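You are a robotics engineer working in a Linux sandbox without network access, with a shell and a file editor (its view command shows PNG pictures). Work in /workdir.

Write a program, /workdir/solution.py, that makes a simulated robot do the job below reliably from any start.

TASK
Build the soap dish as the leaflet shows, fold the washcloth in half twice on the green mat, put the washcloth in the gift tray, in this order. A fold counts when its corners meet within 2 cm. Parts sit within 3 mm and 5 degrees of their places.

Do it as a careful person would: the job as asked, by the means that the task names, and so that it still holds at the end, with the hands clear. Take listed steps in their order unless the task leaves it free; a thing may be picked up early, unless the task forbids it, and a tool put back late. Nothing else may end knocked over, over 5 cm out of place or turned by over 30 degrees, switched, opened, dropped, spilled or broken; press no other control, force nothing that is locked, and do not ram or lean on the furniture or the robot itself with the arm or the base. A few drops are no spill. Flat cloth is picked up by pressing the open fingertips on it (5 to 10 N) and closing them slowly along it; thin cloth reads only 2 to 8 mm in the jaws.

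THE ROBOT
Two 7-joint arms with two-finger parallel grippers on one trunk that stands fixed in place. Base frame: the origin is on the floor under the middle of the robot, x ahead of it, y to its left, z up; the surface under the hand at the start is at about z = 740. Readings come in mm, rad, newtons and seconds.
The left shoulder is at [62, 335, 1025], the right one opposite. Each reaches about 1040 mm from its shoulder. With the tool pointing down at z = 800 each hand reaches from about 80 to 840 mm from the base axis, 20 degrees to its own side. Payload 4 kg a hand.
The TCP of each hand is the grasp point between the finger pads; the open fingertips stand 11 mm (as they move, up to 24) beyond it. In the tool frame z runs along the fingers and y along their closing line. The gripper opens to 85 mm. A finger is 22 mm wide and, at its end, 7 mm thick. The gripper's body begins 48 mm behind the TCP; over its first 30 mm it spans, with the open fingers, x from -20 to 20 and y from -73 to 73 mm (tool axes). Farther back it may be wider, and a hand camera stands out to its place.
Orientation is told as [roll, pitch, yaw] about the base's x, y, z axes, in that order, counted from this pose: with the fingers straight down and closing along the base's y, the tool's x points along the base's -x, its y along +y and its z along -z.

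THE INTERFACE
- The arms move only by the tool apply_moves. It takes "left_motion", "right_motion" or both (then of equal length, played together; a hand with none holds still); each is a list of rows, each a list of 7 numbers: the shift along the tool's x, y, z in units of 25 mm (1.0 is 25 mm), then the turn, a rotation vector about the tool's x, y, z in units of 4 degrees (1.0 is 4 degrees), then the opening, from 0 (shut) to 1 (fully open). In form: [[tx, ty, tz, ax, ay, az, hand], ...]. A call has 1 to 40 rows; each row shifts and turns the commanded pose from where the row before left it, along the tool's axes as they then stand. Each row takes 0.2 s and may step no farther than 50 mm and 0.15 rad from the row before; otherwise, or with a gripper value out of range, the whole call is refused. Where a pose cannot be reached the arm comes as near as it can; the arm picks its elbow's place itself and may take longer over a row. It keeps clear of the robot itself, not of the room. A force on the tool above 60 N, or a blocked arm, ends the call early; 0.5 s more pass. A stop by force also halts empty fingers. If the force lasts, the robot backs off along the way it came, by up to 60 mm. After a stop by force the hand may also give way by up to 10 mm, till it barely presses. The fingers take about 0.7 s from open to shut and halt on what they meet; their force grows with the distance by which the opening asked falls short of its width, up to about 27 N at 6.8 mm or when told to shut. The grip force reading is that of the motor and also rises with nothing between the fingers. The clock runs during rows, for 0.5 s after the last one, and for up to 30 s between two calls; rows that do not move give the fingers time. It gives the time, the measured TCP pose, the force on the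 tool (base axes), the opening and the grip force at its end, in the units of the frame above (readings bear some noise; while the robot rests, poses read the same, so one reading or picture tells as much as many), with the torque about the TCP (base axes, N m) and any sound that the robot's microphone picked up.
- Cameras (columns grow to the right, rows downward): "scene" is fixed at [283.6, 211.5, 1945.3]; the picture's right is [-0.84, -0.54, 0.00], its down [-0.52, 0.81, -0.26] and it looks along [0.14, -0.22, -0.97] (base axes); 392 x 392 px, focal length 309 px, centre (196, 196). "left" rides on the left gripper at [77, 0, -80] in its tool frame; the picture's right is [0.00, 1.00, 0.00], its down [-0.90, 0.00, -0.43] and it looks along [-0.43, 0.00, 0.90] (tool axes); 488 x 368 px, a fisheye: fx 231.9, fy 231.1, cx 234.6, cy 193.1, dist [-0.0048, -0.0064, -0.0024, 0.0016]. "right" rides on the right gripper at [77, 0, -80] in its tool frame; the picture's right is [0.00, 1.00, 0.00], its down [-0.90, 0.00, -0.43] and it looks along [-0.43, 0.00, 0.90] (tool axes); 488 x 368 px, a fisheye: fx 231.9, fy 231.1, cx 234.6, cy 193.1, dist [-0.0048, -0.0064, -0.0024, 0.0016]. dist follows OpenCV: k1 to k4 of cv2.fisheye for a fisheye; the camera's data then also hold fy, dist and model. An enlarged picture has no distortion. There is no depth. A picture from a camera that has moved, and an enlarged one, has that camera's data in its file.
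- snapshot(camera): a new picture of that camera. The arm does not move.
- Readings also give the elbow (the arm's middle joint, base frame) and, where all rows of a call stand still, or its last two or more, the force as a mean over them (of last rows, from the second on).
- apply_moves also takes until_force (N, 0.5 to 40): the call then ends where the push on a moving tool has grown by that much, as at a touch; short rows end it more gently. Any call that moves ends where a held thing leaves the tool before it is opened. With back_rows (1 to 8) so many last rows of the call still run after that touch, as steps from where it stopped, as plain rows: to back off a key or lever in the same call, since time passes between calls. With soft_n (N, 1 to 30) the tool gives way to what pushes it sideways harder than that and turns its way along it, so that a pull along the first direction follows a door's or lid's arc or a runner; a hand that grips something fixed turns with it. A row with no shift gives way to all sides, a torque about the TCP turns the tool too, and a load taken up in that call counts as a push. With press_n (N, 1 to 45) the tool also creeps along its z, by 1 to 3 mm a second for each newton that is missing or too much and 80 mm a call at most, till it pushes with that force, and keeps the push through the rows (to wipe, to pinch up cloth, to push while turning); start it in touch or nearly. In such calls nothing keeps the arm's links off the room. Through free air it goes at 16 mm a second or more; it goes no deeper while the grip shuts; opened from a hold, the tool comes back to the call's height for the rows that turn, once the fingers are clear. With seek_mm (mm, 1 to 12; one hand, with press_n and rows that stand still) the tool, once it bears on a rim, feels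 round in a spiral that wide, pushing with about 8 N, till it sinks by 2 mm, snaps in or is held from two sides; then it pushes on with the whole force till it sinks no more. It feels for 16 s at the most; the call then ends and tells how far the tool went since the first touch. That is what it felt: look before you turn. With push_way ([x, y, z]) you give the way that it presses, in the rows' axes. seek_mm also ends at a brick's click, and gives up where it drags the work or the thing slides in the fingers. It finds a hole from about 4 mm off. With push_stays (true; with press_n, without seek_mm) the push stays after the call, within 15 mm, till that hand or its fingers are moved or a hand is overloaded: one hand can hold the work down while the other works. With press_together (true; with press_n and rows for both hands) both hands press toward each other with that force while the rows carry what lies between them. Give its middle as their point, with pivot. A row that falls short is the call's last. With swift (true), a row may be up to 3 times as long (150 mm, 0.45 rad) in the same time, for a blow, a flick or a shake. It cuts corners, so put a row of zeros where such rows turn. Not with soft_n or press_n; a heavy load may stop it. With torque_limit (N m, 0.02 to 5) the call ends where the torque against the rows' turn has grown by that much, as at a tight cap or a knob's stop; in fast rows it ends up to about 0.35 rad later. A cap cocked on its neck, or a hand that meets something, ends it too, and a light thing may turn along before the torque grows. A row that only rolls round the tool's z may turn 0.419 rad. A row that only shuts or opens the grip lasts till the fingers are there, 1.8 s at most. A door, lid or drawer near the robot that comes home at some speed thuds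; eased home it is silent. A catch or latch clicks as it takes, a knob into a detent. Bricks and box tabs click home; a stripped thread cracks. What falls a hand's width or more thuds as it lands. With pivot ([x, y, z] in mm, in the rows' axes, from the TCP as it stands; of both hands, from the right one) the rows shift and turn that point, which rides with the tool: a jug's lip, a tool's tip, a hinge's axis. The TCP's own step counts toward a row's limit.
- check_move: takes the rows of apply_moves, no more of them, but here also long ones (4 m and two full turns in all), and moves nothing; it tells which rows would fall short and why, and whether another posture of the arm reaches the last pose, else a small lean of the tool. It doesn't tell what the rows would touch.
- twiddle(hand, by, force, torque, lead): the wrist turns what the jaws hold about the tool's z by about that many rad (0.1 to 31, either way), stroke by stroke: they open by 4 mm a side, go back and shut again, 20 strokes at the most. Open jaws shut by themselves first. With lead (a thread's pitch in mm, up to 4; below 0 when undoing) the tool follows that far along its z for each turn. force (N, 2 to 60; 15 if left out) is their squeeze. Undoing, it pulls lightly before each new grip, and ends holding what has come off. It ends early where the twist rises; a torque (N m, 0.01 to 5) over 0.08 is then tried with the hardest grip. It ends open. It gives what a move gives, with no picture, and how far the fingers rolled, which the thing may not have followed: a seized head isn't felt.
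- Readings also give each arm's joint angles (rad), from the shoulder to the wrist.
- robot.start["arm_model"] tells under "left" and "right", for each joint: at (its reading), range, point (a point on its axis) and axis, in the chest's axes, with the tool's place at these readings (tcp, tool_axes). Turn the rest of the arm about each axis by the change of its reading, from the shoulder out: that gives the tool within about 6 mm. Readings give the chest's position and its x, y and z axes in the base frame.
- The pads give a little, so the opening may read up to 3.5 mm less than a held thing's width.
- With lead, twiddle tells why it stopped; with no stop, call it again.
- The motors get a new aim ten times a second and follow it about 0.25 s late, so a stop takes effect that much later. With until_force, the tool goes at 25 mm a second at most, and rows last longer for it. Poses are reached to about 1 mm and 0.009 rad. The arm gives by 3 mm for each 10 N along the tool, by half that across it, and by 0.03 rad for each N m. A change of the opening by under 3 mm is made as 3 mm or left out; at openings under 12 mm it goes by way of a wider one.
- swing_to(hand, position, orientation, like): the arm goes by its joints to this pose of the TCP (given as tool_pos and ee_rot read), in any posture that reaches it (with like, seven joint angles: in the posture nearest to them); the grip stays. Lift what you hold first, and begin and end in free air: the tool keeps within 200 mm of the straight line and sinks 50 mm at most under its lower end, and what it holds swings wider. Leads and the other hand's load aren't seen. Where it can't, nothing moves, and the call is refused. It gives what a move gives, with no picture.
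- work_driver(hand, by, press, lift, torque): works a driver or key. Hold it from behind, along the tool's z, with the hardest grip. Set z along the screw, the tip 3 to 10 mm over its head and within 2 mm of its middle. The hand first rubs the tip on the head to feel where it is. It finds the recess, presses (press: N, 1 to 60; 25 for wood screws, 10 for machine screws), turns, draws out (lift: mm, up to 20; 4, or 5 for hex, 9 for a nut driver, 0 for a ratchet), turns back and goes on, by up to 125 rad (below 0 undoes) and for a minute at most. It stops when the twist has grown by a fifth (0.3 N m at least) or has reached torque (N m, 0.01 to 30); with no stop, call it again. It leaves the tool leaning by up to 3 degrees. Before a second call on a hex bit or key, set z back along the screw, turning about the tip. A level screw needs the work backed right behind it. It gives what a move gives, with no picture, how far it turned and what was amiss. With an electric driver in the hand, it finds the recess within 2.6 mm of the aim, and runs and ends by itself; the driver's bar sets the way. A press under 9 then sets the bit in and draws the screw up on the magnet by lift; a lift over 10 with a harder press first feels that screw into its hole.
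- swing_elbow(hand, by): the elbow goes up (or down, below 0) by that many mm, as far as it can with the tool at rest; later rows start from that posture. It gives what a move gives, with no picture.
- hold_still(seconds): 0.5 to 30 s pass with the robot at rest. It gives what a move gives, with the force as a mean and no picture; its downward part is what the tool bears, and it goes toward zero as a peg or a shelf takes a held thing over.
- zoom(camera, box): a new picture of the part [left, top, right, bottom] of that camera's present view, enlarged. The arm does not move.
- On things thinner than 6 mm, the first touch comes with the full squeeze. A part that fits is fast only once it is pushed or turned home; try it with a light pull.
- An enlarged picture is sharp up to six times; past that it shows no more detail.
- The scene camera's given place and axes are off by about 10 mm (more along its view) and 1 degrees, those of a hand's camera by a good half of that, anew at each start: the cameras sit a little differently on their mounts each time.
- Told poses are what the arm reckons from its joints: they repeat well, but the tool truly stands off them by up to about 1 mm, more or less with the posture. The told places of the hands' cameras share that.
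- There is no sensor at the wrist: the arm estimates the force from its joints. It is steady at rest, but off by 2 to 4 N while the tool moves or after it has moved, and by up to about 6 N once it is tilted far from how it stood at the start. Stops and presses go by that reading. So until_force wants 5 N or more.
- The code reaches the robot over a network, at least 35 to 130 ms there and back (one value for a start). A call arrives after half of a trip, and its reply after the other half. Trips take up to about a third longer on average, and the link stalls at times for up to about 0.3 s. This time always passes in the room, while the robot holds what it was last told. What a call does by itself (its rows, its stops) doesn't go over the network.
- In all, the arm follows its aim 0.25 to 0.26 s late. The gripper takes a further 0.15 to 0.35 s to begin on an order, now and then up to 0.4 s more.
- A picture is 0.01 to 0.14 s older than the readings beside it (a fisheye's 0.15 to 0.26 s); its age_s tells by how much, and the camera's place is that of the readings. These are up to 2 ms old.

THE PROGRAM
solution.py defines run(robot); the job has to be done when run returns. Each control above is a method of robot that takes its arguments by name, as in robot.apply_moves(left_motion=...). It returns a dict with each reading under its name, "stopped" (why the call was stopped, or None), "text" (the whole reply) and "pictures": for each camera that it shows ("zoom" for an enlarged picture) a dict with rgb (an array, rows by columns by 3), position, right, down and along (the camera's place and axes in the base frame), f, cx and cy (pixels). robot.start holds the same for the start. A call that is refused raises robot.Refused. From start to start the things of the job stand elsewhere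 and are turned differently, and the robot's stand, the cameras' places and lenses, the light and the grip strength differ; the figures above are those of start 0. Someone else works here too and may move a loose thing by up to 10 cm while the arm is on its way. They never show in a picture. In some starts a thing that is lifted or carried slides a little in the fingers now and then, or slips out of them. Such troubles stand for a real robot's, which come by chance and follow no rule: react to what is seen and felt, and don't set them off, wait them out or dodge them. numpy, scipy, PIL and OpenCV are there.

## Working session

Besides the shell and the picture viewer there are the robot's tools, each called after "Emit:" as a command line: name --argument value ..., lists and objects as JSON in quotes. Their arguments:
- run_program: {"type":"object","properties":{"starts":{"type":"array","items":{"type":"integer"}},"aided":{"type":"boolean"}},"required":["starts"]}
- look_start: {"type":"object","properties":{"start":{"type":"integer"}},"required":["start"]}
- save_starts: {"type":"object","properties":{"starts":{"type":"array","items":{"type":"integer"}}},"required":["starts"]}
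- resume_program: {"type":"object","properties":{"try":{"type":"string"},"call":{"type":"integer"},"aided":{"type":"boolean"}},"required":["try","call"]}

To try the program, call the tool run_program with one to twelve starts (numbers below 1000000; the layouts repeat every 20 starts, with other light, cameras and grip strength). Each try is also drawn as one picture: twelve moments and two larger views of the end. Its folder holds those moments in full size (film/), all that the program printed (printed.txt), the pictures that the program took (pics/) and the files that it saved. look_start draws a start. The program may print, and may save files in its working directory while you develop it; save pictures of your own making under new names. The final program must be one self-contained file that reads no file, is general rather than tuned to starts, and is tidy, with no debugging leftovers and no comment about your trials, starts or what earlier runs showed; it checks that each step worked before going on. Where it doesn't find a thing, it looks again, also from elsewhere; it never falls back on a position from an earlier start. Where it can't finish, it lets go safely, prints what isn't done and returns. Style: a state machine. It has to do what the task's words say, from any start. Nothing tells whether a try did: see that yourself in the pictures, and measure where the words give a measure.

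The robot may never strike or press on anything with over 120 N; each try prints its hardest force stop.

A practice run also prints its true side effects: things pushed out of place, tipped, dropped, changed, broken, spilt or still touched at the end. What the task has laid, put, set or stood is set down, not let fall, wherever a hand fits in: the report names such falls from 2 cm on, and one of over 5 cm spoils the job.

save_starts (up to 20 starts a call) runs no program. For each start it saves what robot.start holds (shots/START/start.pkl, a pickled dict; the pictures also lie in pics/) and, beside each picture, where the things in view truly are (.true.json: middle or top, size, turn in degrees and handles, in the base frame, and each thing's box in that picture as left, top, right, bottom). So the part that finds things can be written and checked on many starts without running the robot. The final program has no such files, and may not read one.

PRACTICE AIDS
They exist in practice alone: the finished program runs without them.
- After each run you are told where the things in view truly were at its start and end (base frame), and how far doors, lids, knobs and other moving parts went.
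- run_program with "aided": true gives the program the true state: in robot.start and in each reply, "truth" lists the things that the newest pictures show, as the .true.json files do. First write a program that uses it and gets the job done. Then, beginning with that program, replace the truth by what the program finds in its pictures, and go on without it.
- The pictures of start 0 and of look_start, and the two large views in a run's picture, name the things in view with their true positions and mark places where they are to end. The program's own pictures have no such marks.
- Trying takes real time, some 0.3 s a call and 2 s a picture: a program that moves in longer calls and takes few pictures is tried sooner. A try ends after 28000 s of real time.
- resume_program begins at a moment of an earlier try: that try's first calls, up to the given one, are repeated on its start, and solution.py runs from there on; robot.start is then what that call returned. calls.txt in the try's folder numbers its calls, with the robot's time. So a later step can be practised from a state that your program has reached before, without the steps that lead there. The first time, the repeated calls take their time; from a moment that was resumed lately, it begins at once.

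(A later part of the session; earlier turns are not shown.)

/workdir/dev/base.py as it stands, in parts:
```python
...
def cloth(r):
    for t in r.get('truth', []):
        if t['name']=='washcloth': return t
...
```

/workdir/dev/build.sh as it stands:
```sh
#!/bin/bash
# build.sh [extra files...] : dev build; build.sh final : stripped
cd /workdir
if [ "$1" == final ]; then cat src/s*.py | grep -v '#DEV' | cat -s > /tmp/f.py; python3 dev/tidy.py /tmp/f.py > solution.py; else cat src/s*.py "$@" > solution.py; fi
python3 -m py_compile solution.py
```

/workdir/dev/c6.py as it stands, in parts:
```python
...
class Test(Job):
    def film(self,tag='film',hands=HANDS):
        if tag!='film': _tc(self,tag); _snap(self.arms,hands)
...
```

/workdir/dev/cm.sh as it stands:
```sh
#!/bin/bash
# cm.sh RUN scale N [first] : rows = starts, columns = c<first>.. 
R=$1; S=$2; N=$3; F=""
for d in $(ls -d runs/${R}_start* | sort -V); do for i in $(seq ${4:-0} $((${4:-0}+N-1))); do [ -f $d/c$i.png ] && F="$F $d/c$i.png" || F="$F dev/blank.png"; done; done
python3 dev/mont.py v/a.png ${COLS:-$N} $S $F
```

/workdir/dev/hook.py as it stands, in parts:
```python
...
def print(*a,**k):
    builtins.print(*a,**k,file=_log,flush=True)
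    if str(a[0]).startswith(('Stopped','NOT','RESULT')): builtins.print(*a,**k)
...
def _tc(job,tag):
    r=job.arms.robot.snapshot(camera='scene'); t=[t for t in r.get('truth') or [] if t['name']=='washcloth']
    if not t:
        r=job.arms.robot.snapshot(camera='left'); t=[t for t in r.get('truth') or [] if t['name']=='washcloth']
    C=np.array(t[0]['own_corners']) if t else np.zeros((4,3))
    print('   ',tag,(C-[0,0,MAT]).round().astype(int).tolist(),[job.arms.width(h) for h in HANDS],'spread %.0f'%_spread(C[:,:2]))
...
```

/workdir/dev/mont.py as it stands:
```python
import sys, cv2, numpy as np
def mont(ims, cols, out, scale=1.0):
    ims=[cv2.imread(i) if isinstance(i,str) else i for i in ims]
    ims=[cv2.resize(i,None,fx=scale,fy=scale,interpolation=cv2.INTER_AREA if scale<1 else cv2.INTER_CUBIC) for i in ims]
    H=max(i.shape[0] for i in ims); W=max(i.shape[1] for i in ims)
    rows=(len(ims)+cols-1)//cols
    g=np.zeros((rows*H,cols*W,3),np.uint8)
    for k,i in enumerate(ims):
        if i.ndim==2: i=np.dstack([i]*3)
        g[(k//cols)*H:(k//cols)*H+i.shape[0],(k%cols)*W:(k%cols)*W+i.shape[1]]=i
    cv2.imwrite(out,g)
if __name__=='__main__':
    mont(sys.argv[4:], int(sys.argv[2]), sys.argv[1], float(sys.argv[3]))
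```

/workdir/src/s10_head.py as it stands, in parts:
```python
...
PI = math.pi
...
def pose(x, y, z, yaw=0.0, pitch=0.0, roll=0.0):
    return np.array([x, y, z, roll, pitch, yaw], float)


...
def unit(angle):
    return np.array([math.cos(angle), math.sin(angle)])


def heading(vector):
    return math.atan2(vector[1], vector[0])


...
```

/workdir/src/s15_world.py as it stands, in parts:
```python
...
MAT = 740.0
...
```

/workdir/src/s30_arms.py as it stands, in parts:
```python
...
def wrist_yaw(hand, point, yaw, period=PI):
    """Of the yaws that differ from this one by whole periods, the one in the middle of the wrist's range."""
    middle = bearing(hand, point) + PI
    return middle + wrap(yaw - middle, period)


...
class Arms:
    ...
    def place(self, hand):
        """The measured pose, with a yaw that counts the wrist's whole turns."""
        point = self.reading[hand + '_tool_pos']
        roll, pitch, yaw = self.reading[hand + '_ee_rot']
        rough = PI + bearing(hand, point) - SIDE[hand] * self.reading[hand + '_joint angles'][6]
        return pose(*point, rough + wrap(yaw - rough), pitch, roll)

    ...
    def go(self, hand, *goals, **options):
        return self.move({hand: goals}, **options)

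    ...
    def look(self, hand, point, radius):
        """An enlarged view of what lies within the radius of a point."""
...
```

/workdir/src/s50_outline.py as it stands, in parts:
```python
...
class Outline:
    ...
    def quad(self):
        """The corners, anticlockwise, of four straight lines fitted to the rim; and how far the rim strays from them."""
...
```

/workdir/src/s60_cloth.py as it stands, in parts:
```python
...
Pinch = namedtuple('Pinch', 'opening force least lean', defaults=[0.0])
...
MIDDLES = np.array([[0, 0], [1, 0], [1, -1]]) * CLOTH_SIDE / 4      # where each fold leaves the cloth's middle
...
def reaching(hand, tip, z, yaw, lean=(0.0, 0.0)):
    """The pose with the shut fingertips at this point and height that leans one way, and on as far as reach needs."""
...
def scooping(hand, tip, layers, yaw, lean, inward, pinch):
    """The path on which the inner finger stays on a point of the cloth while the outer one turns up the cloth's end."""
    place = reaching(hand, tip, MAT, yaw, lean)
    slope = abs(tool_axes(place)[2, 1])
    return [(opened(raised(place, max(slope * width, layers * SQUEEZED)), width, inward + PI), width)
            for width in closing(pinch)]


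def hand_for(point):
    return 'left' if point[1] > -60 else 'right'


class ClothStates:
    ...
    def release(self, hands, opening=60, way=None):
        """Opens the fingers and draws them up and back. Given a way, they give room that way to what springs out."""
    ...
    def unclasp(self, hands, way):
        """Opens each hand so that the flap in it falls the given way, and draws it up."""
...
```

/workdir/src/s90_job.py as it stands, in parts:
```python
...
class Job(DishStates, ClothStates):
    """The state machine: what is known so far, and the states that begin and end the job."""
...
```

```bash
cd /workdir; cat dev/stage.py dev/st.py; ls runs | sed 's/_start.*//' | uniq -c | tail -15
```

```text
_stages=[]
def _stage(job,tag):
    r=job.arms.robot.snapshot(camera='scene'); t=[t for t in r.get('truth') or [] if t['name']=='washcloth']
    if not t:
        r=job.arms.robot.snapshot(camera='left'); t=[t for t in r.get('truth') or [] if t['name']=='washcloth']
    C=np.array(t[0]['own_corners']) if t else np.zeros((4,3))
    tips={h:job.arms.place(h)[:3]+tool_axes(job.arms.place(h))[:,2]*tip_depth(job.arms.width(h)) for h in HANDS}
    _stages.append(dict(state=job.state,folds=job.folds,tag=tag,C=C,tips=tips,w={h:job.arms.width(h) for h in HANDS},F={h:job.arms.reading[h+'_contact_force'] for h in HANDS}))
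    pickle.dump(_stages,open('stages.pkl','wb'))
_play=Arms.play
def _staged(self,paths,**o):
    job=self.job; n=len(next(iter(paths.values())))
    if getattr(job,'state','') not in ('fold','pack'): return _play(self,paths,**o)
    if job.state=='fold' and n>12 and not o and all(self.asked[h]==0 for h in paths) and all(p[-1][1]==0 for p in paths.values()):
        cuts=[0,n]
        for a,b in zip(cuts,cuts[1:]):
            r=_play(self,{h:p[a:b] for h,p in paths.items()}); _stage(job,'arc%d'%b)
        pass
        return r
    r=_play(self,paths,**o)
    if 'press_n' in o or min(self.place(h)[2] for h in paths)<MAT+70 and 'until_force' not in o or job.state=='pack':
        _stage(job,'press' if 'press_n' in o else 'move'); 
        if job.state=='pack' and ('press_n' in o or _stages[-2]['tag']=='press'): _snap(self,paths)
    return r
Arms.play=_staged
_init=Job.__init__
def _init2(self,robot): _init(self,robot); self.arms.job=self
Job.__init__=_init2
for _n in ('fold','pack','find_cloth'):
    def _mk(n,f):
        def g(self):
            self.state=n
            if n!='find_cloth': _stage(self,'begin')
            return f(self)
        g.__name__=n; return g
    setattr(Job,_n,_mk(_n,getattr(Job,_n)))
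def _tp(self,*a): _stage(self,'end'); raise Trouble('enough')
Job.tray_pose_=Job.tray_pose
def _film2(self,tag='',hands=HANDS):
    print('   ',tag,[self.arms.width(h) for h in hands])
    pass
Job.film=_film2
import sys,pickle,numpy as np
f=lambda v:','.join(str(int(round(x))) for x in v)
run=sys.argv[1]; which=sys.argv[2]
for s in sys.argv[3:]:
    S=pickle.load(open(f'/workdir/runs/{run}_start{s}/stages.pkl','rb')); print('start',s)
    begins=[i for i,x in enumerate(S) if x['tag']=='begin']+[len(S)]
    for a,b in zip(begins,begins[1:]):
        x=S[a]; name=x['state'][0]+str(x['folds'])
        if name!=which: continue
        C0=x['C'][[3,0,1,2]]
        for x in S[a+1:b]:
            C=x['C'][[3,0,1,2]]; T=x['tips']
            if name=='f0': print(' ',x['tag'],'c1',f((C-C0)[0,:2]),'c4',f((C-C0)[3,:2]),'| c2-tip',f(C[1]-T['right']),'c3-tip',f(C[2]-T['left']),'| tipz',f([T['right'][2]-740,T['left'][2]-740]),'w',f([x['w']['right'],x['w']['left']]),'R',f(C[1]-C[0]),'L',f(C[2]-C[3]))
            if name=='f1': print(' ',x['tag'],'c1',f((C-C0)[0,:2]),'c2',f((C-C0)[1,:2]),'| c3-tip',f(C[2]-T['left']),'c4-tip',f(C[3]-T['left']),'| tipz',f([T['left'][2]-740]),'w',f([x['w']['left']]),'41',f(C[3]-C[0]),'34',f(C[2]-C[3]))
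            if name[0]=='p': print(' ',x['tag'],*[f(c-T['right']) for c in C],'| tipz',f([T['right'][2]-740]),'w',f([x['w']['right']]))
      1 033
      1 034
      1 035
      1 036
      1 037
      8 038
      1 039
     12 040
     12 041
     12 042
      7 043
      2 044
      9 045
     12 046
     12 047
```

```bash
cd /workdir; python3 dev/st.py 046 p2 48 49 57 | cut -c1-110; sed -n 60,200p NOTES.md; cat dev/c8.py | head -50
```

```text
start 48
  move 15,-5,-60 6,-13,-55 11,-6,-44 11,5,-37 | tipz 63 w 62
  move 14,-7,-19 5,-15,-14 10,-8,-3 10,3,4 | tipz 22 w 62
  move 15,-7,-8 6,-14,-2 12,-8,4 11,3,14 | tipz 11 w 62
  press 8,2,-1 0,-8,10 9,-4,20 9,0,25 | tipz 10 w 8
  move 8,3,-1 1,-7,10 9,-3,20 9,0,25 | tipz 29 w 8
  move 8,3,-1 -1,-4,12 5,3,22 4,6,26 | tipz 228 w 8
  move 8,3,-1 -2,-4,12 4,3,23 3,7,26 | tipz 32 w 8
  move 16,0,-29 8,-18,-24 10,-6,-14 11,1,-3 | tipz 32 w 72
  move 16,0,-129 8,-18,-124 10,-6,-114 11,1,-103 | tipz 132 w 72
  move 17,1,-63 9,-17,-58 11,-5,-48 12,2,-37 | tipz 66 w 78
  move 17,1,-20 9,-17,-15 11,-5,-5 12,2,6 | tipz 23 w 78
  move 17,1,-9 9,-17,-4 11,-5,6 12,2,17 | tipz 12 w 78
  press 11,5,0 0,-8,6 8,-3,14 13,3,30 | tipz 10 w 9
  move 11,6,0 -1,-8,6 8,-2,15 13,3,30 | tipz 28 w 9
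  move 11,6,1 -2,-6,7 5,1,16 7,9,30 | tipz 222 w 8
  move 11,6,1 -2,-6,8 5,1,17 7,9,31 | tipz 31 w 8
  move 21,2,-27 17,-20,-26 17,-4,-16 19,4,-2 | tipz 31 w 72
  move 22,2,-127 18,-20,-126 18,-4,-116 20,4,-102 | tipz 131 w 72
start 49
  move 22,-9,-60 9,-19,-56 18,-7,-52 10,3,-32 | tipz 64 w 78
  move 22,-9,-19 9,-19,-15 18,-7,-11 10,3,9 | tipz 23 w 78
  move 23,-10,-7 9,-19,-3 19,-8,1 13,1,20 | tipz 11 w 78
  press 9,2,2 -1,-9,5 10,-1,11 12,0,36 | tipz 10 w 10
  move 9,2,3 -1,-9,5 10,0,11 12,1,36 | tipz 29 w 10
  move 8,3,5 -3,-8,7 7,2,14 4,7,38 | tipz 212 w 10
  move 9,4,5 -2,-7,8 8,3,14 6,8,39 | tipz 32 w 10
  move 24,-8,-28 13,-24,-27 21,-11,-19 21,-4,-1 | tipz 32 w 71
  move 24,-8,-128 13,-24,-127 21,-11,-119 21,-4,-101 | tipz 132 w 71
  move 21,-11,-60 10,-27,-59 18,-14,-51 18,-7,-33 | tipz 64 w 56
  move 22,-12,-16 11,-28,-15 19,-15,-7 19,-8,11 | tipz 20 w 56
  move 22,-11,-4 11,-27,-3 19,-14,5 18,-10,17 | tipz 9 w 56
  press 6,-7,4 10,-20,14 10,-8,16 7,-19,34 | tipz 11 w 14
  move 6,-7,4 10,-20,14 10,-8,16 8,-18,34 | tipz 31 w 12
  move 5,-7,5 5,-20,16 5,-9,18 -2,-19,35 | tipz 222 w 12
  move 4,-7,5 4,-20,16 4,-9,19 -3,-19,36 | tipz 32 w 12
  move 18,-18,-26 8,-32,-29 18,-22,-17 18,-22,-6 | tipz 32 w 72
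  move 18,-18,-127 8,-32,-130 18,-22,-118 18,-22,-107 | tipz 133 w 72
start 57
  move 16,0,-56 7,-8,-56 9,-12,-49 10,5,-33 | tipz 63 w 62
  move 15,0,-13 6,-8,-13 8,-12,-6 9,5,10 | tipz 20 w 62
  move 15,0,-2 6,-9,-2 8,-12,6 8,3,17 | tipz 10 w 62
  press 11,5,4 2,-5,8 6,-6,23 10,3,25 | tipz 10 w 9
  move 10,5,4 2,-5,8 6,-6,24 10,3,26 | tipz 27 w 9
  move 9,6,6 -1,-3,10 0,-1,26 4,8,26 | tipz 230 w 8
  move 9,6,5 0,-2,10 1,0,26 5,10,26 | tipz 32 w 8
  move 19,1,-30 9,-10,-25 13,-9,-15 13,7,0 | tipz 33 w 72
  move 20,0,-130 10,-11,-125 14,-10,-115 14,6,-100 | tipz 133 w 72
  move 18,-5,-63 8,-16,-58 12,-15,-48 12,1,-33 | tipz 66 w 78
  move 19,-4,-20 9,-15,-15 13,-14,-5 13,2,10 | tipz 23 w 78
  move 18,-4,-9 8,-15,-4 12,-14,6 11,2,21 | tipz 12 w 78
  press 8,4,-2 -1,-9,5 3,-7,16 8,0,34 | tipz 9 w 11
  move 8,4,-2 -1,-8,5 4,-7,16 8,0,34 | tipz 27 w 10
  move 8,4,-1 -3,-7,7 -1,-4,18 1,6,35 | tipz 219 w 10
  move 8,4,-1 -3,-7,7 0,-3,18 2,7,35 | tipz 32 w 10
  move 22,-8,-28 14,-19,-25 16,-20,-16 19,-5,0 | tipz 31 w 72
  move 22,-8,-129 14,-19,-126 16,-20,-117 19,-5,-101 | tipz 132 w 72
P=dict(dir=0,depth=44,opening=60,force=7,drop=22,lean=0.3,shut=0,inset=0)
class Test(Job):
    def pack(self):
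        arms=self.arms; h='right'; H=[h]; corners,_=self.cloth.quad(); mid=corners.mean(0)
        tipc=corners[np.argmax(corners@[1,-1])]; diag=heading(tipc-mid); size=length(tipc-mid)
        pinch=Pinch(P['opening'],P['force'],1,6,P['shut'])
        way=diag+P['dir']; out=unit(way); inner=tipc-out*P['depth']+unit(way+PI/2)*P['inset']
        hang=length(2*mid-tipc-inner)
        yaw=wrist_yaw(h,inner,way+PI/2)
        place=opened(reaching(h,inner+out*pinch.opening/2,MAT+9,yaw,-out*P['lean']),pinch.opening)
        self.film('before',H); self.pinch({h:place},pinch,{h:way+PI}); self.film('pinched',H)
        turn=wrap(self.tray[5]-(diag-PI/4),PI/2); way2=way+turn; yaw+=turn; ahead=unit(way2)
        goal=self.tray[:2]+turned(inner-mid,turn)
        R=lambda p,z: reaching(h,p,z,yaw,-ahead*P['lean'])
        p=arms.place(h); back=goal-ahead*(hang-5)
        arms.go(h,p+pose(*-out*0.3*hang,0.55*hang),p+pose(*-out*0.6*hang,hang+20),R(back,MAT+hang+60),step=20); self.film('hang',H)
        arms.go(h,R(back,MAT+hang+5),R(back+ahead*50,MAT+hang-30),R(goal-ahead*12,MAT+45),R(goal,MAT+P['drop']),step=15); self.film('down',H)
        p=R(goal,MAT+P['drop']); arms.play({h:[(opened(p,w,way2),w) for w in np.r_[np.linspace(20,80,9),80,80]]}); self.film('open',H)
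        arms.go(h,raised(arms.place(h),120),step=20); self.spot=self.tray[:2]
```

```bash
cd /workdir; cat > dev/p1.py <<'E'
START=int(os.getcwd().split('start')[-1])
# name, angle from the open corner, pinch, depth, aside, hand, release height
PV=[('near',-0.75*PI,Pinch(56,8,5,0.3),42,0,'right',20),('knot',PI,Pinch(70,8,5,0.3),52,0,'left',20),('spine',0.75*PI,Pinch(56,8,5,0.3),42,0,'left',20)]
NP=3
def _variant(n): return PV[(START+n)%len(PV)]
class Test(Job):
    def inspect_dish(self): return self.plan_work if self.work is None else None
    def find_cloth(self):
        if self.visits['find_cloth']>6+NP or self.arms.reading['t']>290: return None
        k=self.folds; nxt=Job.find_cloth(self)
        if k==0: return nxt
        self.folds=k; q=self.cloth.quad()[0]; hand=hand_for(self.spot)
        if q is None: return None
        for way in ([PI/4,-PI/4] if k==1 else [self.open_way]):
            print('    corner',k); self.arms.look(hand,[*(q[np.argmax(q@unit(way))]-20*unit(way)),MAT+10*k],80)
        if self.visits.get('pack',0)>=NP or k==2 and self.cloth.area>0.33*266**2: return None
        return self.fold if k==1 else self.pack
    def pack(self):
        name,angle,pinch,depth,aside,hand,height=_variant(self.visits['pack']-1); print('    variant',name)
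        arms,(corners,_)=self.arms,self.cloth.quad(); mid=corners.mean(0)
        way=heading(corners[np.argmax(corners@unit(self.open_way))]-mid)+angle; out=unit(way)
        half=((corners-mid)@out).max() if name[0]=='k' else np.sort((corners-mid)@out)[2:].mean()
        lead,hang=half-depth,2*half-depth; side=aside*unit(way+PI/2); inner=mid+lead*out+side
        yaw=wrist_yaw(hand,inner,way+PI/2)
        if not self.pinch({hand:scooping(hand,inner,4,yaw,-pinch.lean*out,way+PI,pinch)},pinch): return self.release([hand])
        _tc(self,'pinched')
        goal=self.work+MIDDLES[2]+side; P=lambda a,h: reaching(hand,goal+a*out,MAT+h,yaw,-pinch.lean*out)
        start=arms.place(hand)
        lift=[start+pose(*-out*back*hang,up) for back,up in ((0.3,0.55*hang),(0.6,hang+20),(0.6,hang+50))]
        arms.go(hand,*lift,P(lead-hang-20,hang+60),step=20,rest=2); self.film('hang',[hand]); _tc(self,'hanging')
        arms.go(hand,*[P(*p) for p in [(lead-hang-20,hang+35),(lead-hang+15,hang),(lead-hang+55,hang-30),(lead-12,42),(lead,height)]],step=15); _tc(self,'laid')
        self.spot=goal
        return self.unclasp([hand],way)
def run(robot):
    j=Test(robot); j.run(j.get_ready)
E
bash dev/build.sh dev/hook.py dev/p1.py
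```

```text
(no output)
```

Emit:
run_program --starts '[72,73,74,75,76,77,78,79,80]' --aided true

```text
start 72: the program ran to its end; ended at 234 s after 119 calls; force stops 0; side effects: none; picture: runs/048_start72/film.png
truly, at the start (base frame, mm): soap dish frame middle [420.0, -295.0, 748.0], turned -84.0 degrees; wooden slat middle [740.0, -215.0, 754.0], turned 95.0 degrees; wooden slat middle [702.0, -218.0, 754.0], turned 95.0 degrees; wooden slat middle [664.0, -221.0, 754.0], turned 95.0 degrees; wooden slat middle [626.0, -225.0, 754.0], turned 95.0 degrees; wooden slat middle [588.0, -228.0, 754.0], turned 95.0 degrees; wooden slat middle [551.0, -231.0, 754.0], turned 95.0 degrees; violet soap bar middle [653.0, -316.0, 757.0], turned -175.0 degrees; washcloth middle [608.0, 115.0, 761.0], its own corners [[644.0, 52.0, 743.0], [566.0, 126.0, 743.0], [558.0, 240.0, 747.0], [733.0, 107.0, 745.0]], 40% lying open; green mat top [734.0, -180.0, 740.0], turned 90.0 degrees; gift tray top [649.0, -269.0, 745.0], turned -175.0 degrees; gift tray middle [649.0, -269.0, 752.0], turned -175.0 degrees
truly, at the end (base frame, mm): soap dish frame middle [420.0, -295.0, 748.0], turned -84.0 degrees; wooden slat middle [740.0, -215.0, 754.0], turned 95.0 degrees; wooden slat middle [702.0, -218.0, 754.0], turned 95.0 degrees; wooden slat middle [664.0, -221.0, 754.0], turned 95.0 degrees; wooden slat middle [626.0, -225.0, 754.0], turned 95.0 degrees; wooden slat middle [588.0, -228.0, 754.0], turned 95.0 degrees; wooden slat middle [551.0, -231.0, 754.0], turned 95.0 degrees; violet soap bar middle [653.0, -316.0, 757.0], turned -175.0 degrees; washcloth middle [585.0, -43.0, 754.0], its own corners [[631.0, -115.0, 752.0], [631.0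, -120.0, 758.0], [641.0, -101.0, 771.0], [637.0, -85.0, 742.0]], 27% lying open; green mat top [734.0, -180.0, 740.0], turned 90.0 degrees; gift tray top [649.0, -269.0, 745.0], turned -175.0 degrees; gift tray middle [649.0, -269.0, 752.0], turned -175.0 degrees

start 73: the program ran to its end; ended at 231 s after 119 calls; force stops 0; side effects: none; picture: runs/048_start73/film.png
truly, at the start (base frame, mm): soap dish frame middle [374.0, -292.0, 748.0], turned -117.0 degrees; wooden slat middle [528.0, -210.0, 754.0], turned -180.0 degrees; wooden slat middle [528.0, -248.0, 754.0], turned -180.0 degrees; wooden slat middle [528.0, -286.0, 754.0], turned -180.0 degrees; wooden slat middle [528.0, -324.0, 754.0], turned -180.0 degrees; wooden slat middle [528.0, -362.0, 754.0], turned -180.0 degrees; wooden slat middle [528.0, -400.0, 754.0], turned -180.0 degrees; violet soap bar middle [621.0, -305.0, 757.0], turned -90.0 degrees; washcloth middle [547.0, 229.0, 761.0], its own corners [[601.0, 184.0, 743.0], [501.0, 229.0, 743.0], [453.0, 320.0, 750.0], [668.0, 263.0, 745.0]], 39% lying open; green mat top [684.0, -80.0, 740.0], turned 90.0 degrees; gift tray top [574.0, -305.0, 745.0], turned -90.0 degrees; gift tray middle [574.0, -305.0, 752.0], turned -90.0 degrees; leaflet middle [895.0, 3.0, 873.0], turned -79.0 degrees
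truly, at the end (base frame, mm): soap dish frame middle [374.0, -292.0, 748.0], turned -117.0 degrees; wooden slat middle [528.0, -210.0, 754.0], turned -180.0 degrees; wooden slat middle [528.0, -248.0, 754.0], turned -180.0 degrees; wooden slat middle [528.0, -286.0, 754.0], turned -180.0 degrees; wooden slat middle [528.0, -324.0, 754.0], turned -180.0 degrees; wooden slat middle [528.0, -362.0, 754.0], turned -180.0 degrees; wooden slat middle [528.0, -400.0, 754.0], turned -180.0 degrees; violet soap bar middle [621.0, -305.0, 757.0], turned -90.0 degrees; washcloth middle [559.0, -35.0, 752.0], its own corners [[595.0, -117.0, 743.0], [613.0, -117.0, 743.0], [636.0, -85.0, 750.0], [629.0, -69.0, 744.0]], 30% lying open; green mat top [684.0, -80.0, 740.0], turned 90.0 degrees; gift tray top [574.0, -305.0, 745.0], turned -90.0 degrees; gift tray middle [574.0, -305.0, 752.0], turned -90.0 degrees; wing nut middle [611.0, -650.0, 758.0], turned -180.0 degrees

start 74: the program ran to its end; ended at 225 s after 119 calls; force stops 0; side effects: none; picture: runs/048_start74/film.png
truly, at the start (base frame, mm): soap dish frame middle [377.0, -307.0, 748.0], turned 67.0 degrees; wooden slat middle [667.0, -502.0, 754.0], turned 11.0 degrees; wooden slat middle [660.0, -465.0, 754.0], turned 11.0 degrees; wooden slat middle [653.0, -427.0, 754.0], turned 11.0 degrees; wooden slat middle [646.0, -390.0, 754.0], turned 11.0 degrees; wooden slat middle [639.0, -352.0, 754.0], turned 11.0 degrees; wooden slat middle [632.0, -315.0, 754.0], turned 11.0 degrees; violet soap bar middle [558.0, -426.0, 757.0], turned 101.0 degrees; washcloth middle [492.0, 148.0, 760.0], its own corners [[525.0, 86.0, 743.0], [447.0, 159.0, 743.0], [440.0, 275.0, 748.0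], [615.0, 151.0, 745.0]], 41% lying open; green mat top [684.0, -180.0, 740.0], turned 90.0 degrees; gift tray top [604.0, -417.0, 745.0], turned 101.0 degrees; gift tray middle [604.0, -417.0, 752.0], turned 101.0 degrees; wing nut middle [611.0, -750.0, 758.0], turned -180.0 degrees; wing nut middle [611.0, -800.0, 758.0], turned -180.0 degrees; short wall middle [759.0, -750.0, 773.0], turned -180.0 degrees
truly, at the end (base frame, mm): soap dish frame middle [377.0, -307.0, 748.0], turned 67.0 degrees; wooden slat middle [667.0, -502.0, 754.0], turned 11.0 degrees; wooden slat middle [660.0, -465.0, 754.0], turned 11.0 degrees; wooden slat middle [653.0, -427.0, 754.0], turned 11.0 degrees; wooden slat middle [646.0, -390.0, 754.0], turned 11.0 degrees; wooden slat middle [639.0, -352.0, 754.0], turned 11.0 degrees; wooden slat middle [632.0, -315.0, 754.0], turned 11.0 degrees; violet soap bar middle [558.0, -426.0, 757.0], turned 101.0 degrees; washcloth middle [553.0, -44.0, 753.0], its own corners [[598.0, -117.0, 743.0], [603.0, -121.0, 750.0], [614.0, -101.0, 764.0], [638.0, -83.0, 743.0]], 29% lying open; green mat top [684.0, -180.0, 740.0], turned 90.0 degrees; gift tray top [604.0, -417.0, 745.0], turned 101.0 degrees; gift tray middle [604.0, -417.0, 752.0], turned 101.0 degrees

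start 75: the program ran to its end; ended at 227 s after 119 calls; force stops 0; side effects: none; picture: runs/048_start75/film.png
truly, at the start (base frame, mm): soap dish frame middle [370.0, -263.0, 748.0], turned -112.0 degrees; wooden slat middle [526.0, -215.0, 754.0], turned 178.0 degrees; wooden slat middle [525.0, -253.0, 754.0], turned 178.0 degrees; wooden slat middle [524.0, -291.0, 754.0], turned 178.0 degrees; wooden slat middle [522.0, -329.0, 754.0], turned 178.0 degrees; wooden slat middle [521.0, -367.0, 754.0], turned 178.0 degrees; wooden slat middle [520.0, -405.0, 754.0], turned 178.0 degrees; violet soap bar middle [616.0, -313.0, 757.0], turned -92.0 degrees; washcloth middle [486.0, 221.0, 760.0], its own corners [[506.0, 152.0, 743.0], [423.0, 248.0, 744.0], [451.0, 346.0, 743.0], [595.0, 173.0, 744.0]], 38% lying open; green mat top [684.0, -80.0, 740.0], turned 90.0 degrees; gift tray top [569.0, -312.0, 745.0], turned -92.0 degrees; gift tray middle [569.0, -312.0, 752.0], turned -92.0 degrees; leaflet middle [875.0, 12.0, 873.0], turned -105.0 degrees
truly, at the end (base frame, mm): soap dish frame middle [370.0, -263.0, 748.0], turned -112.0 degrees; wooden slat middle [526.0, -215.0, 754.0], turned 178.0 degrees; wooden slat middle [525.0, -253.0, 754.0], turned 178.0 degrees; wooden slat middle [524.0, -291.0, 754.0], turned 178.0 degrees; wooden slat middle [522.0, -329.0, 754.0], turned 178.0 degrees; wooden slat middle [521.0, -367.0, 754.0], turned 178.0 degrees; wooden slat middle [520.0, -405.0, 754.0], turned 178.0 degrees; violet soap bar middle [616.0, -313.0, 757.0], turned -92.0 degrees; washcloth middle [549.0, -43.0, 755.0], its own corners [[597.0, -106.0, 743.0], [593.0, -117.0, 756.0], [605.0, -98.0, 779.0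], [584.0, -60.0, 743.0]], 27% lying open; green mat top [684.0, -80.0, 740.0], turned 90.0 degrees; gift tray top [569.0, -312.0, 745.0], turned -92.0 degrees; gift tray middle [569.0, -312.0, 752.0], turned -92.0 degrees; leaflet middle [875.0, 12.0, 873.0], turned -105.0 degrees; wing nut middle [611.0, -650.0, 758.0], turned -180.0 degrees

start 76: the program ran to its end; ended at 238 s after 119 calls; force stops 0; side effects: none; picture: runs/048_start76/film.png
truly, at the start (base frame, mm): soap dish frame middle [487.0, -182.0, 748.0], turned -77.0 degrees; wooden slat middle [629.0, -168.0, 754.0], turned -178.0 degrees; wooden slat middle [630.0, -206.0, 754.0], turned -178.0 degrees; wooden slat middle [632.0, -244.0, 754.0], turned -178.0 degrees; wooden slat middle [633.0, -282.0, 754.0], turned -178.0 degrees; wooden slat middle [634.0, -320.0, 754.0], turned -178.0 degrees; wooden slat middle [636.0, -358.0, 754.0], turned -178.0 degrees; violet soap bar middle [725.0, -259.0, 757.0], turned -88.0 degrees; washcloth middle [637.0, 291.0, 759.0], its own corners [[693.0, 246.0, 743.0], [592.0, 282.0, 743.0], [544.0, 391.0, 748.0], [760.0, 331.0, 745.0]], 43% lying open; green mat top [784.0, -30.0, 740.0], turned 90.0 degrees; gift tray top [678.0, -261.0, 745.0], turned -88.0 degrees; gift tray middle [678.0, -261.0, 752.0], turned -88.0 degrees
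truly, at the end (base frame, mm): soap dish frame middle [487.0, -182.0, 748.0], turned -77.0 degrees; wooden slat middle [629.0, -168.0, 754.0], turned -178.0 degrees; wooden slat middle [630.0, -206.0, 754.0], turned -178.0 degrees; wooden slat middle [632.0, -244.0, 754.0], turned -178.0 degrees; wooden slat middle [633.0, -282.0, 754.0], turned -178.0 degrees; wooden slat middle [634.0, -320.0, 754.0], turned -178.0 degrees; wooden slat middle [636.0, -358.0, 754.0], turned -178.0 degrees; violet soap bar middle [725.0, -259.0, 757.0], turned -88.0 degrees; washcloth middle [649.0, 18.0, 753.0], its own corners [[693.0, -55.0, 743.0], [694.0, -60.0, 749.0], [703.0, -45.0, 766.0], [726.0, -28.0, 746.0]], 29% lying open; green mat top [784.0, -30.0, 740.0], turned 90.0 degrees; gift tray top [678.0, -261.0, 745.0], turned -88.0 degrees; gift tray middle [678.0, -261.0, 752.0], turned -88.0 degrees; leaflet middle [940.0, -92.0, 873.0], turned -99.0 degrees

start 77: the program ran to its end; ended at 237 s after 119 calls; force stops 0; side effects: none; picture: runs/048_start77/film.png
truly, at the start (base frame, mm): soap dish frame middle [482.0, -249.0, 748.0], turned -85.0 degrees; wooden slat middle [645.0, -165.0, 754.0], turned 178.0 degrees; wooden slat middle [644.0, -203.0, 754.0], turned 178.0 degrees; wooden slat middle [642.0, -241.0, 754.0], turned 178.0 degrees; wooden slat middle [640.0, -279.0, 754.0], turned 178.0 degrees; wooden slat middle [639.0, -317.0, 754.0], turned 178.0 degrees; wooden slat middle [637.0, -355.0, 754.0], turned 178.0 degrees; violet soap bar middle [734.0, -263.0, 757.0], turned -92.0 degrees; washcloth middle [647.0, 306.0, 759.0], its own corners [[665.0, 233.0, 743.0], [591.0, 329.0, 743.0], [610.0, 424.0, 744.0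], [752.0, 248.0, 744.0]], 37% lying open; green mat top [784.0, -30.0, 740.0], turned 90.0 degrees; gift tray top [687.0, -262.0, 745.0], turned -92.0 degrees; gift tray middle [687.0, -262.0, 752.0], turned -92.0 degrees
truly, at the end (base frame, mm): soap dish frame middle [482.0, -249.0, 748.0], turned -85.0 degrees; wooden slat middle [645.0, -165.0, 754.0], turned 178.0 degrees; wooden slat middle [644.0, -203.0, 754.0], turned 178.0 degrees; wooden slat middle [642.0, -241.0, 754.0], turned 178.0 degrees; wooden slat middle [640.0, -279.0, 754.0], turned 178.0 degrees; wooden slat middle [639.0, -317.0, 754.0], turned 178.0 degrees; wooden slat middle [637.0, -355.0, 754.0], turned 178.0 degrees; violet soap bar middle [734.0, -263.0, 757.0], turned -92.0 degrees; washcloth middle [640.0, -19.0, 753.0], its own corners [[679.0, -92.0, 743.0], [689.0, -96.0, 750.0], [712.0, -71.0, 760.0], [721.0, -60.0, 743.0]], 29% lying open; green mat top [784.0, -30.0, 740.0], turned 90.0 degrees; gift tray top [687.0, -262.0, 745.0], turned -92.0 degrees; gift tray middle [687.0, -262.0, 752.0], turned -92.0 degrees

start 78: the program ran to its end; ended at 233 s after 119 calls; force stops 0; side effects: none; picture: runs/048_start78/film.png
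truly, at the start (base frame, mm): soap dish frame middle [417.0, -390.0, 748.0], turned -91.0 degrees; wooden slat middle [538.0, -267.0, 754.0], turned -179.0 degrees; wooden slat middle [538.0, -305.0, 754.0], turned -179.0 degrees; wooden slat middle [539.0, -343.0, 754.0], turned -179.0 degrees; wooden slat middle [539.0, -381.0, 754.0], turned -179.0 degrees; wooden slat middle [540.0, -419.0, 754.0], turned -179.0 degrees; wooden slat middle [540.0, -457.0, 754.0], turned -179.0 degrees; violet soap bar middle [632.0, -361.0, 757.0], turned -89.0 degrees; washcloth middle [536.0, 154.0, 760.0], its own corners [[582.0, 102.0, 743.0], [490.0, 160.0, 743.0], [465.0, 269.0, 751.0], [663.0, 158.0, 744.0]], 41% lying open; green mat top [684.0, -130.0, 740.0], turned 90.0 degrees; gift tray top [585.0, -361.0, 745.0], turned -89.0 degrees; gift tray middle [585.0, -361.0, 752.0], turned -89.0 degrees; leaflet middle [833.0, -90.0, 873.0], turned -87.0 degrees; wing nut middle [611.0, -700.0, 758.0], turned -180.0 degrees
truly, at the end (base frame, mm): soap dish frame middle [417.0, -390.0, 748.0], turned -91.0 degrees; wooden slat middle [538.0, -267.0, 754.0], turned -179.0 degrees; wooden slat middle [538.0, -305.0, 754.0], turned -179.0 degrees; wooden slat middle [539.0, -343.0, 754.0], turned -179.0 degrees; wooden slat middle [539.0, -381.0, 754.0], turned -179.0 degrees; wooden slat middle [540.0, -419.0, 754.0], turned -179.0 degrees; wooden slat middle [540.0, -457.0, 754.0], turned -179.0 degrees; violet soap bar middle [632.0, -361.0, 757.0], turned -89.0 degrees; washcloth middle [548.0, -46.0, 753.0], its own corners [[592.0, -121.0, 743.0], [591.0, -124.0, 751.0], [605.0, -100.0, 770.0], [606.0, -66.0, 743.0]], 29% lying open; green mat top [684.0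, -130.0, 740.0], turned 90.0 degrees; gift tray top [585.0, -361.0, 745.0], turned -89.0 degrees; gift tray middle [585.0, -361.0, 752.0], turned -89.0 degrees; leaflet middle [833.0, -90.0, 873.0], turned -87.0 degrees

start 79: the program ran to its end; ended at 234 s after 119 calls; force stops 0; side effects: none; picture: runs/048_start79/film.png
truly, at the start (base frame, mm): soap dish frame middle [478.0, -205.0, 748.0], turned 85.0 degrees; wooden slat middle [644.0, -160.0, 754.0], turned 179.0 degrees; wooden slat middle [643.0, -198.0, 754.0], turned 179.0 degrees; wooden slat middle [643.0, -236.0, 754.0], turned 179.0 degrees; wooden slat middle [642.0, -274.0, 754.0], turned 179.0 degrees; wooden slat middle [641.0, -312.0, 754.0], turned 179.0 degrees; wooden slat middle [641.0, -350.0, 754.0], turned 179.0 degrees; violet soap bar middle [735.0, -256.0, 757.0], turned -91.0 degrees; washcloth middle [668.0, 274.0, 760.0], its own corners [[707.0, 214.0, 743.0], [625.0, 284.0, 743.0], [612.0, 399.0, 751.0], [791.0, 275.0, 745.0]], 40% lying open; green mat top [784.0, -30.0, 740.0], turned 90.0 degrees; gift tray top [688.0, -256.0, 745.0], turned -91.0 degrees; gift tray middle [688.0, -256.0, 752.0], turned -91.0 degrees
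truly, at the end (base frame, mm): soap dish frame middle [478.0, -205.0, 748.0], turned 85.0 degrees; wooden slat middle [644.0, -160.0, 754.0], turned 179.0 degrees; wooden slat middle [643.0, -198.0, 754.0], turned 179.0 degrees; wooden slat middle [643.0, -236.0, 754.0], turned 179.0 degrees; wooden slat middle [642.0, -274.0, 754.0], turned 179.0 degrees; wooden slat middle [641.0, -312.0, 754.0], turned 179.0 degrees; wooden slat middle [641.0, -350.0, 754.0], turned 179.0 degrees; violet soap bar middle [735.0, -256.0, 757.0], turned -91.0 degrees; washcloth middle [645.0, -10.0, 752.0], its own corners [[688.0, -86.0, 743.0], [693.0, -90.0, 747.0], [700.0, -75.0, 763.0], [721.0, -46.0, 747.0]], 30% lying open; green mat top [784.0, -30.0, 740.0], turned 90.0 degrees; gift tray top [688.0, -256.0, 745.0], turned -91.0 degrees; gift tray middle [688.0, -256.0, 752.0], turned -91.0 degrees

start 80: the program ran to its end; ended at 234 s after 119 calls; force stops 0; side effects: none; picture: runs/048_start80/film.png
truly, at the start (base frame, mm): soap dish frame middle [432.0, -258.0, 748.0], turned -102.0 degrees; wooden slat middle [583.0, -214.0, 754.0], turned -177.0 degrees; wooden slat middle [585.0, -252.0, 754.0], turned -177.0 degrees; wooden slat middle [587.0, -290.0, 754.0], turned -177.0 degrees; wooden slat middle [589.0, -328.0, 754.0], turned -177.0 degrees; wooden slat middle [591.0, -366.0, 754.0], turned -177.0 degrees; wooden slat middle [592.0, -404.0, 754.0], turned -177.0 degrees; violet soap bar middle [681.0, -305.0, 757.0], turned -87.0 degrees; washcloth middle [547.0, 248.0, 758.0], its own corners [[599.0, 202.0, 743.0], [500.0, 245.0, 743.0], [451.0, 346.0, 752.0], [683.0, 275.0, 745.0]], 44% lying open; green mat top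 [734.0, -80.0, 740.0], turned 90.0 degrees; gift tray top [634.0, -307.0, 745.0], turned -87.0 degrees; gift tray middle [634.0, -307.0, 752.0], turned -87.0 degrees
truly, at the end (base frame, mm): soap dish frame middle [432.0, -258.0, 748.0], turned -102.0 degrees; wooden slat middle [583.0, -214.0, 754.0], turned -177.0 degrees; wooden slat middle [585.0, -252.0, 754.0], turned -177.0 degrees; wooden slat middle [587.0, -290.0, 754.0], turned -177.0 degrees; wooden slat middle [589.0, -328.0, 754.0], turned -177.0 degrees; wooden slat middle [591.0, -366.0, 754.0], turned -177.0 degrees; wooden slat middle [592.0, -404.0, 754.0], turned -177.0 degrees; violet soap bar middle [681.0, -305.0, 757.0], turned -87.0 degrees; washcloth middle [590.0, -45.0, 753.0], its own corners [[631.0, -121.0, 743.0], [638.0, -125.0, 754.0], [652.0, -100.0, 765.0], [667.0, -91.0, 743.0]], 29% lying open; green mat top [734.0, -80.0, 740.0], turned 90.0 degrees; gift tray top [634.0, -307.0, 745.0], turned -87.0 degrees; gift tray middle [634.0, -307.0, 752.0], turned -87.0 degrees; leaflet middle [915.0, -109.0, 873.0], turned -92.0 degrees
```

```bash
cd /workdir; python3 dev/fs.py 048; COLS=8 bash dev/cm.sh 048 0.45 4 4; sed -n '/variant/,$p' runs/048_start72/log.txt | grep -E 'variant|pinched|hanging|laid|TRUE' | cut -c1-140
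```

```text
72: F1 R -1,-15 L -6,-13 sl 8,2 | w6.8/9.2 a 0,-14 41 4,2,27 b -5,-18 S19 | Pnearw14.0 a 20,-28 41 34,-12,29 b -11,-16 S36 X | Pknotw9.2 a -9,-56 41 -5,-44,27 b -6,-17 S62 X | Pspinew9.7 a -6,-30 41 4,-16,29 b -10,-19 S36 X
73: F1 R -14,-4 L -11,-14 sl 4,3 | w8.1/10.7 a -14,-5 41 3,13,25 b -5,-18 S25 | Pknotw9.9 a -44,-24 41 -8,-13,10 b -13,-24 S50 X | Pspinew9.3 a -30,-41 41 13,4,7 b -27,-46 S62 X | Pnearw9.3 a -34,-48 41 7,-16,6 b -23,-32 S59 X
74: F1 R -3,-5 L 0,-16 sl 7,-1 | w6.8/10.8 a -3,-6 41 -3,1,28 b -1,-14 S14 | Pspinew8.7 a 15,-29 41 19,-11,32 b -7,-23 S36 X | Pnearw9.3 a -12,-25 41 -5,-9,23 b -2,-16 S28 X | Pknotw9.3 a -40,-34 41 -24,-18,21 b -11,-20 S52 X
75: F1 R -2,-8 L 1,-14 sl 6,-2 | w7.6/8.8 a -1,-9 41 0,0,28 b 0,-11 S11 | Pnearw12.4 a 21,-23 41 26,-15,30 b -4,-11 S34 X | Pknotw8.8 a 14,-48 41 13,-41,28 b -7,-17 S58 X | Pspinew8.8 a 13,-46 41 21,-38,36 b -12,-19 S58 X
76: F1 R -4,-3 L -1,-16 sl 10,0 | w6.8/8.8 a -5,-6 41 1,0,23 b -3,-13 S13 | Pknotw10.0 a -25,-28 41 -3,-7,19 b -17,-24 S38 X | Pspinew10.0 a -24,-21 41 -3,-7,19 b -23,-23 S40 X | Pnearw10.0 a -33,-27 41 -23,-17,20 b -9,-15 S45 X
77: F1 R -4,-10 L -4,-14 sl 9,-1 | w12.0/8.4 a -4,-9 41 2,2,22 b 0,-13 S13 | Pspinew9.2 a 12,-25 41 20,-9,28 b -7,-22 S34 | Pnearw10.1 a -21,-34 41 -7,-18,18 b -3,-17 S40 X | Pknotw9.2 a -42,-32 41 -9,-11,17 b -23,-25 S53 X
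78: F1 R -12,-13 L -4,-15 sl 5,1 | w10.3/7.9 a -13,-12 41 -2,0,20 b 1,-13 S18 X | Pnearw8.4 a -18,-44 41 -1,-35,20 b -3,-12 S48 X | Pknotw8.9 a -42,-37 41 -27,-20,19 b -12,-19 S56 X | Pspinew10.3 a -14,-55 41 -1,-34,27 b -14,-24 S60 X
79: F1 R -7,-8 L -1,-14 sl 7,-3 | w6.8/8.8 a -7,-7 41 -1,3,23 b -3,-16 S16 X | Pknotw9.2 a -21,-32 41 -17,-21,20 b -6,-20 S47 X | Pspinew11.6 a -22,-29 41 -14,-14,17 b -12,-25 S47 X | Pnearw9.2 a -33,-40 41 -21,-29,16 b -7,-15 S52 X
80: F1 R -8,-6 L -6,-13 sl 4,0 | w12.2/11.5 a -8,-5 41 0,9,24 b 0,-15 S16 | Pspinew10.4 a 7,6 41 14,14,23 b -7,-16 S20 | Pnearw10.4 a -19,-23 41 -7,-9,23 b -4,-16 S30 X | Pknotw11.5 a -36,-30 41 -15,-9,22 b -14,-25 S47 X
    variant near
    pinched [[654, -121, 8], [654, -123, 14], [663, -107, 25], [657, -107, 3]] [56.4, 14.0] spread 18
    hanging [[684, -108, 71], [692, -111, 77], [714, -94, 75], [666, -85, 46]] [56.4, 14.0] spread 49
    laid [[646, -114, 7], [649, -114, 13], [659, -97, 34], [627, -85, 2]] [56.4, 14.0] spread 36
    TRUE open 0.27 spread 46/36 [[1, -11, 6], [4, -11, 12], [15, 5, 31], [-19, 17, 2]]
    variant knot
    pinched [[649, -115, 6], [653, -115, 12], [661, -98, 33], [630, -86, 2]] [9.2, 70.5] spread 37
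    hanging [[664, -136, 53], [672, -149, 59], [692, -142, 75], [681, -88, 50]] [9.2, 70.5] spread 62
    laid [[642, -115, 10], [640, -120, 16], [647, -103, 30], [652, -59, 3]] [8.9, 70.5] spread 62
    TRUE open 0.28 spread 63/62 [[-3, -16, 10], [-5, -21, 16], [1, -4, 30], [6, 40, 3]]
    variant spine
    pinched [[642, -116, 9], [639, -121, 15], [646, -104, 29], [652, -59, 3]] [9.7, 56.4] spread 63
    hanging [[627, -139, 48], [626, -146, 52], [636, -163, 85], [632, -103, 55]] [9.7, 56.4] spread 60
    laid [[631, -115, 12], [631, -120, 18], [641, -100, 31], [637, -84, 2]] [9.7, 56.4] spread 36
    TRUE open 0.27 spread 39/36 [[-4, -10, 12], [-4, -15, 18], [6, 4, 31], [2, 20, 2]]
```

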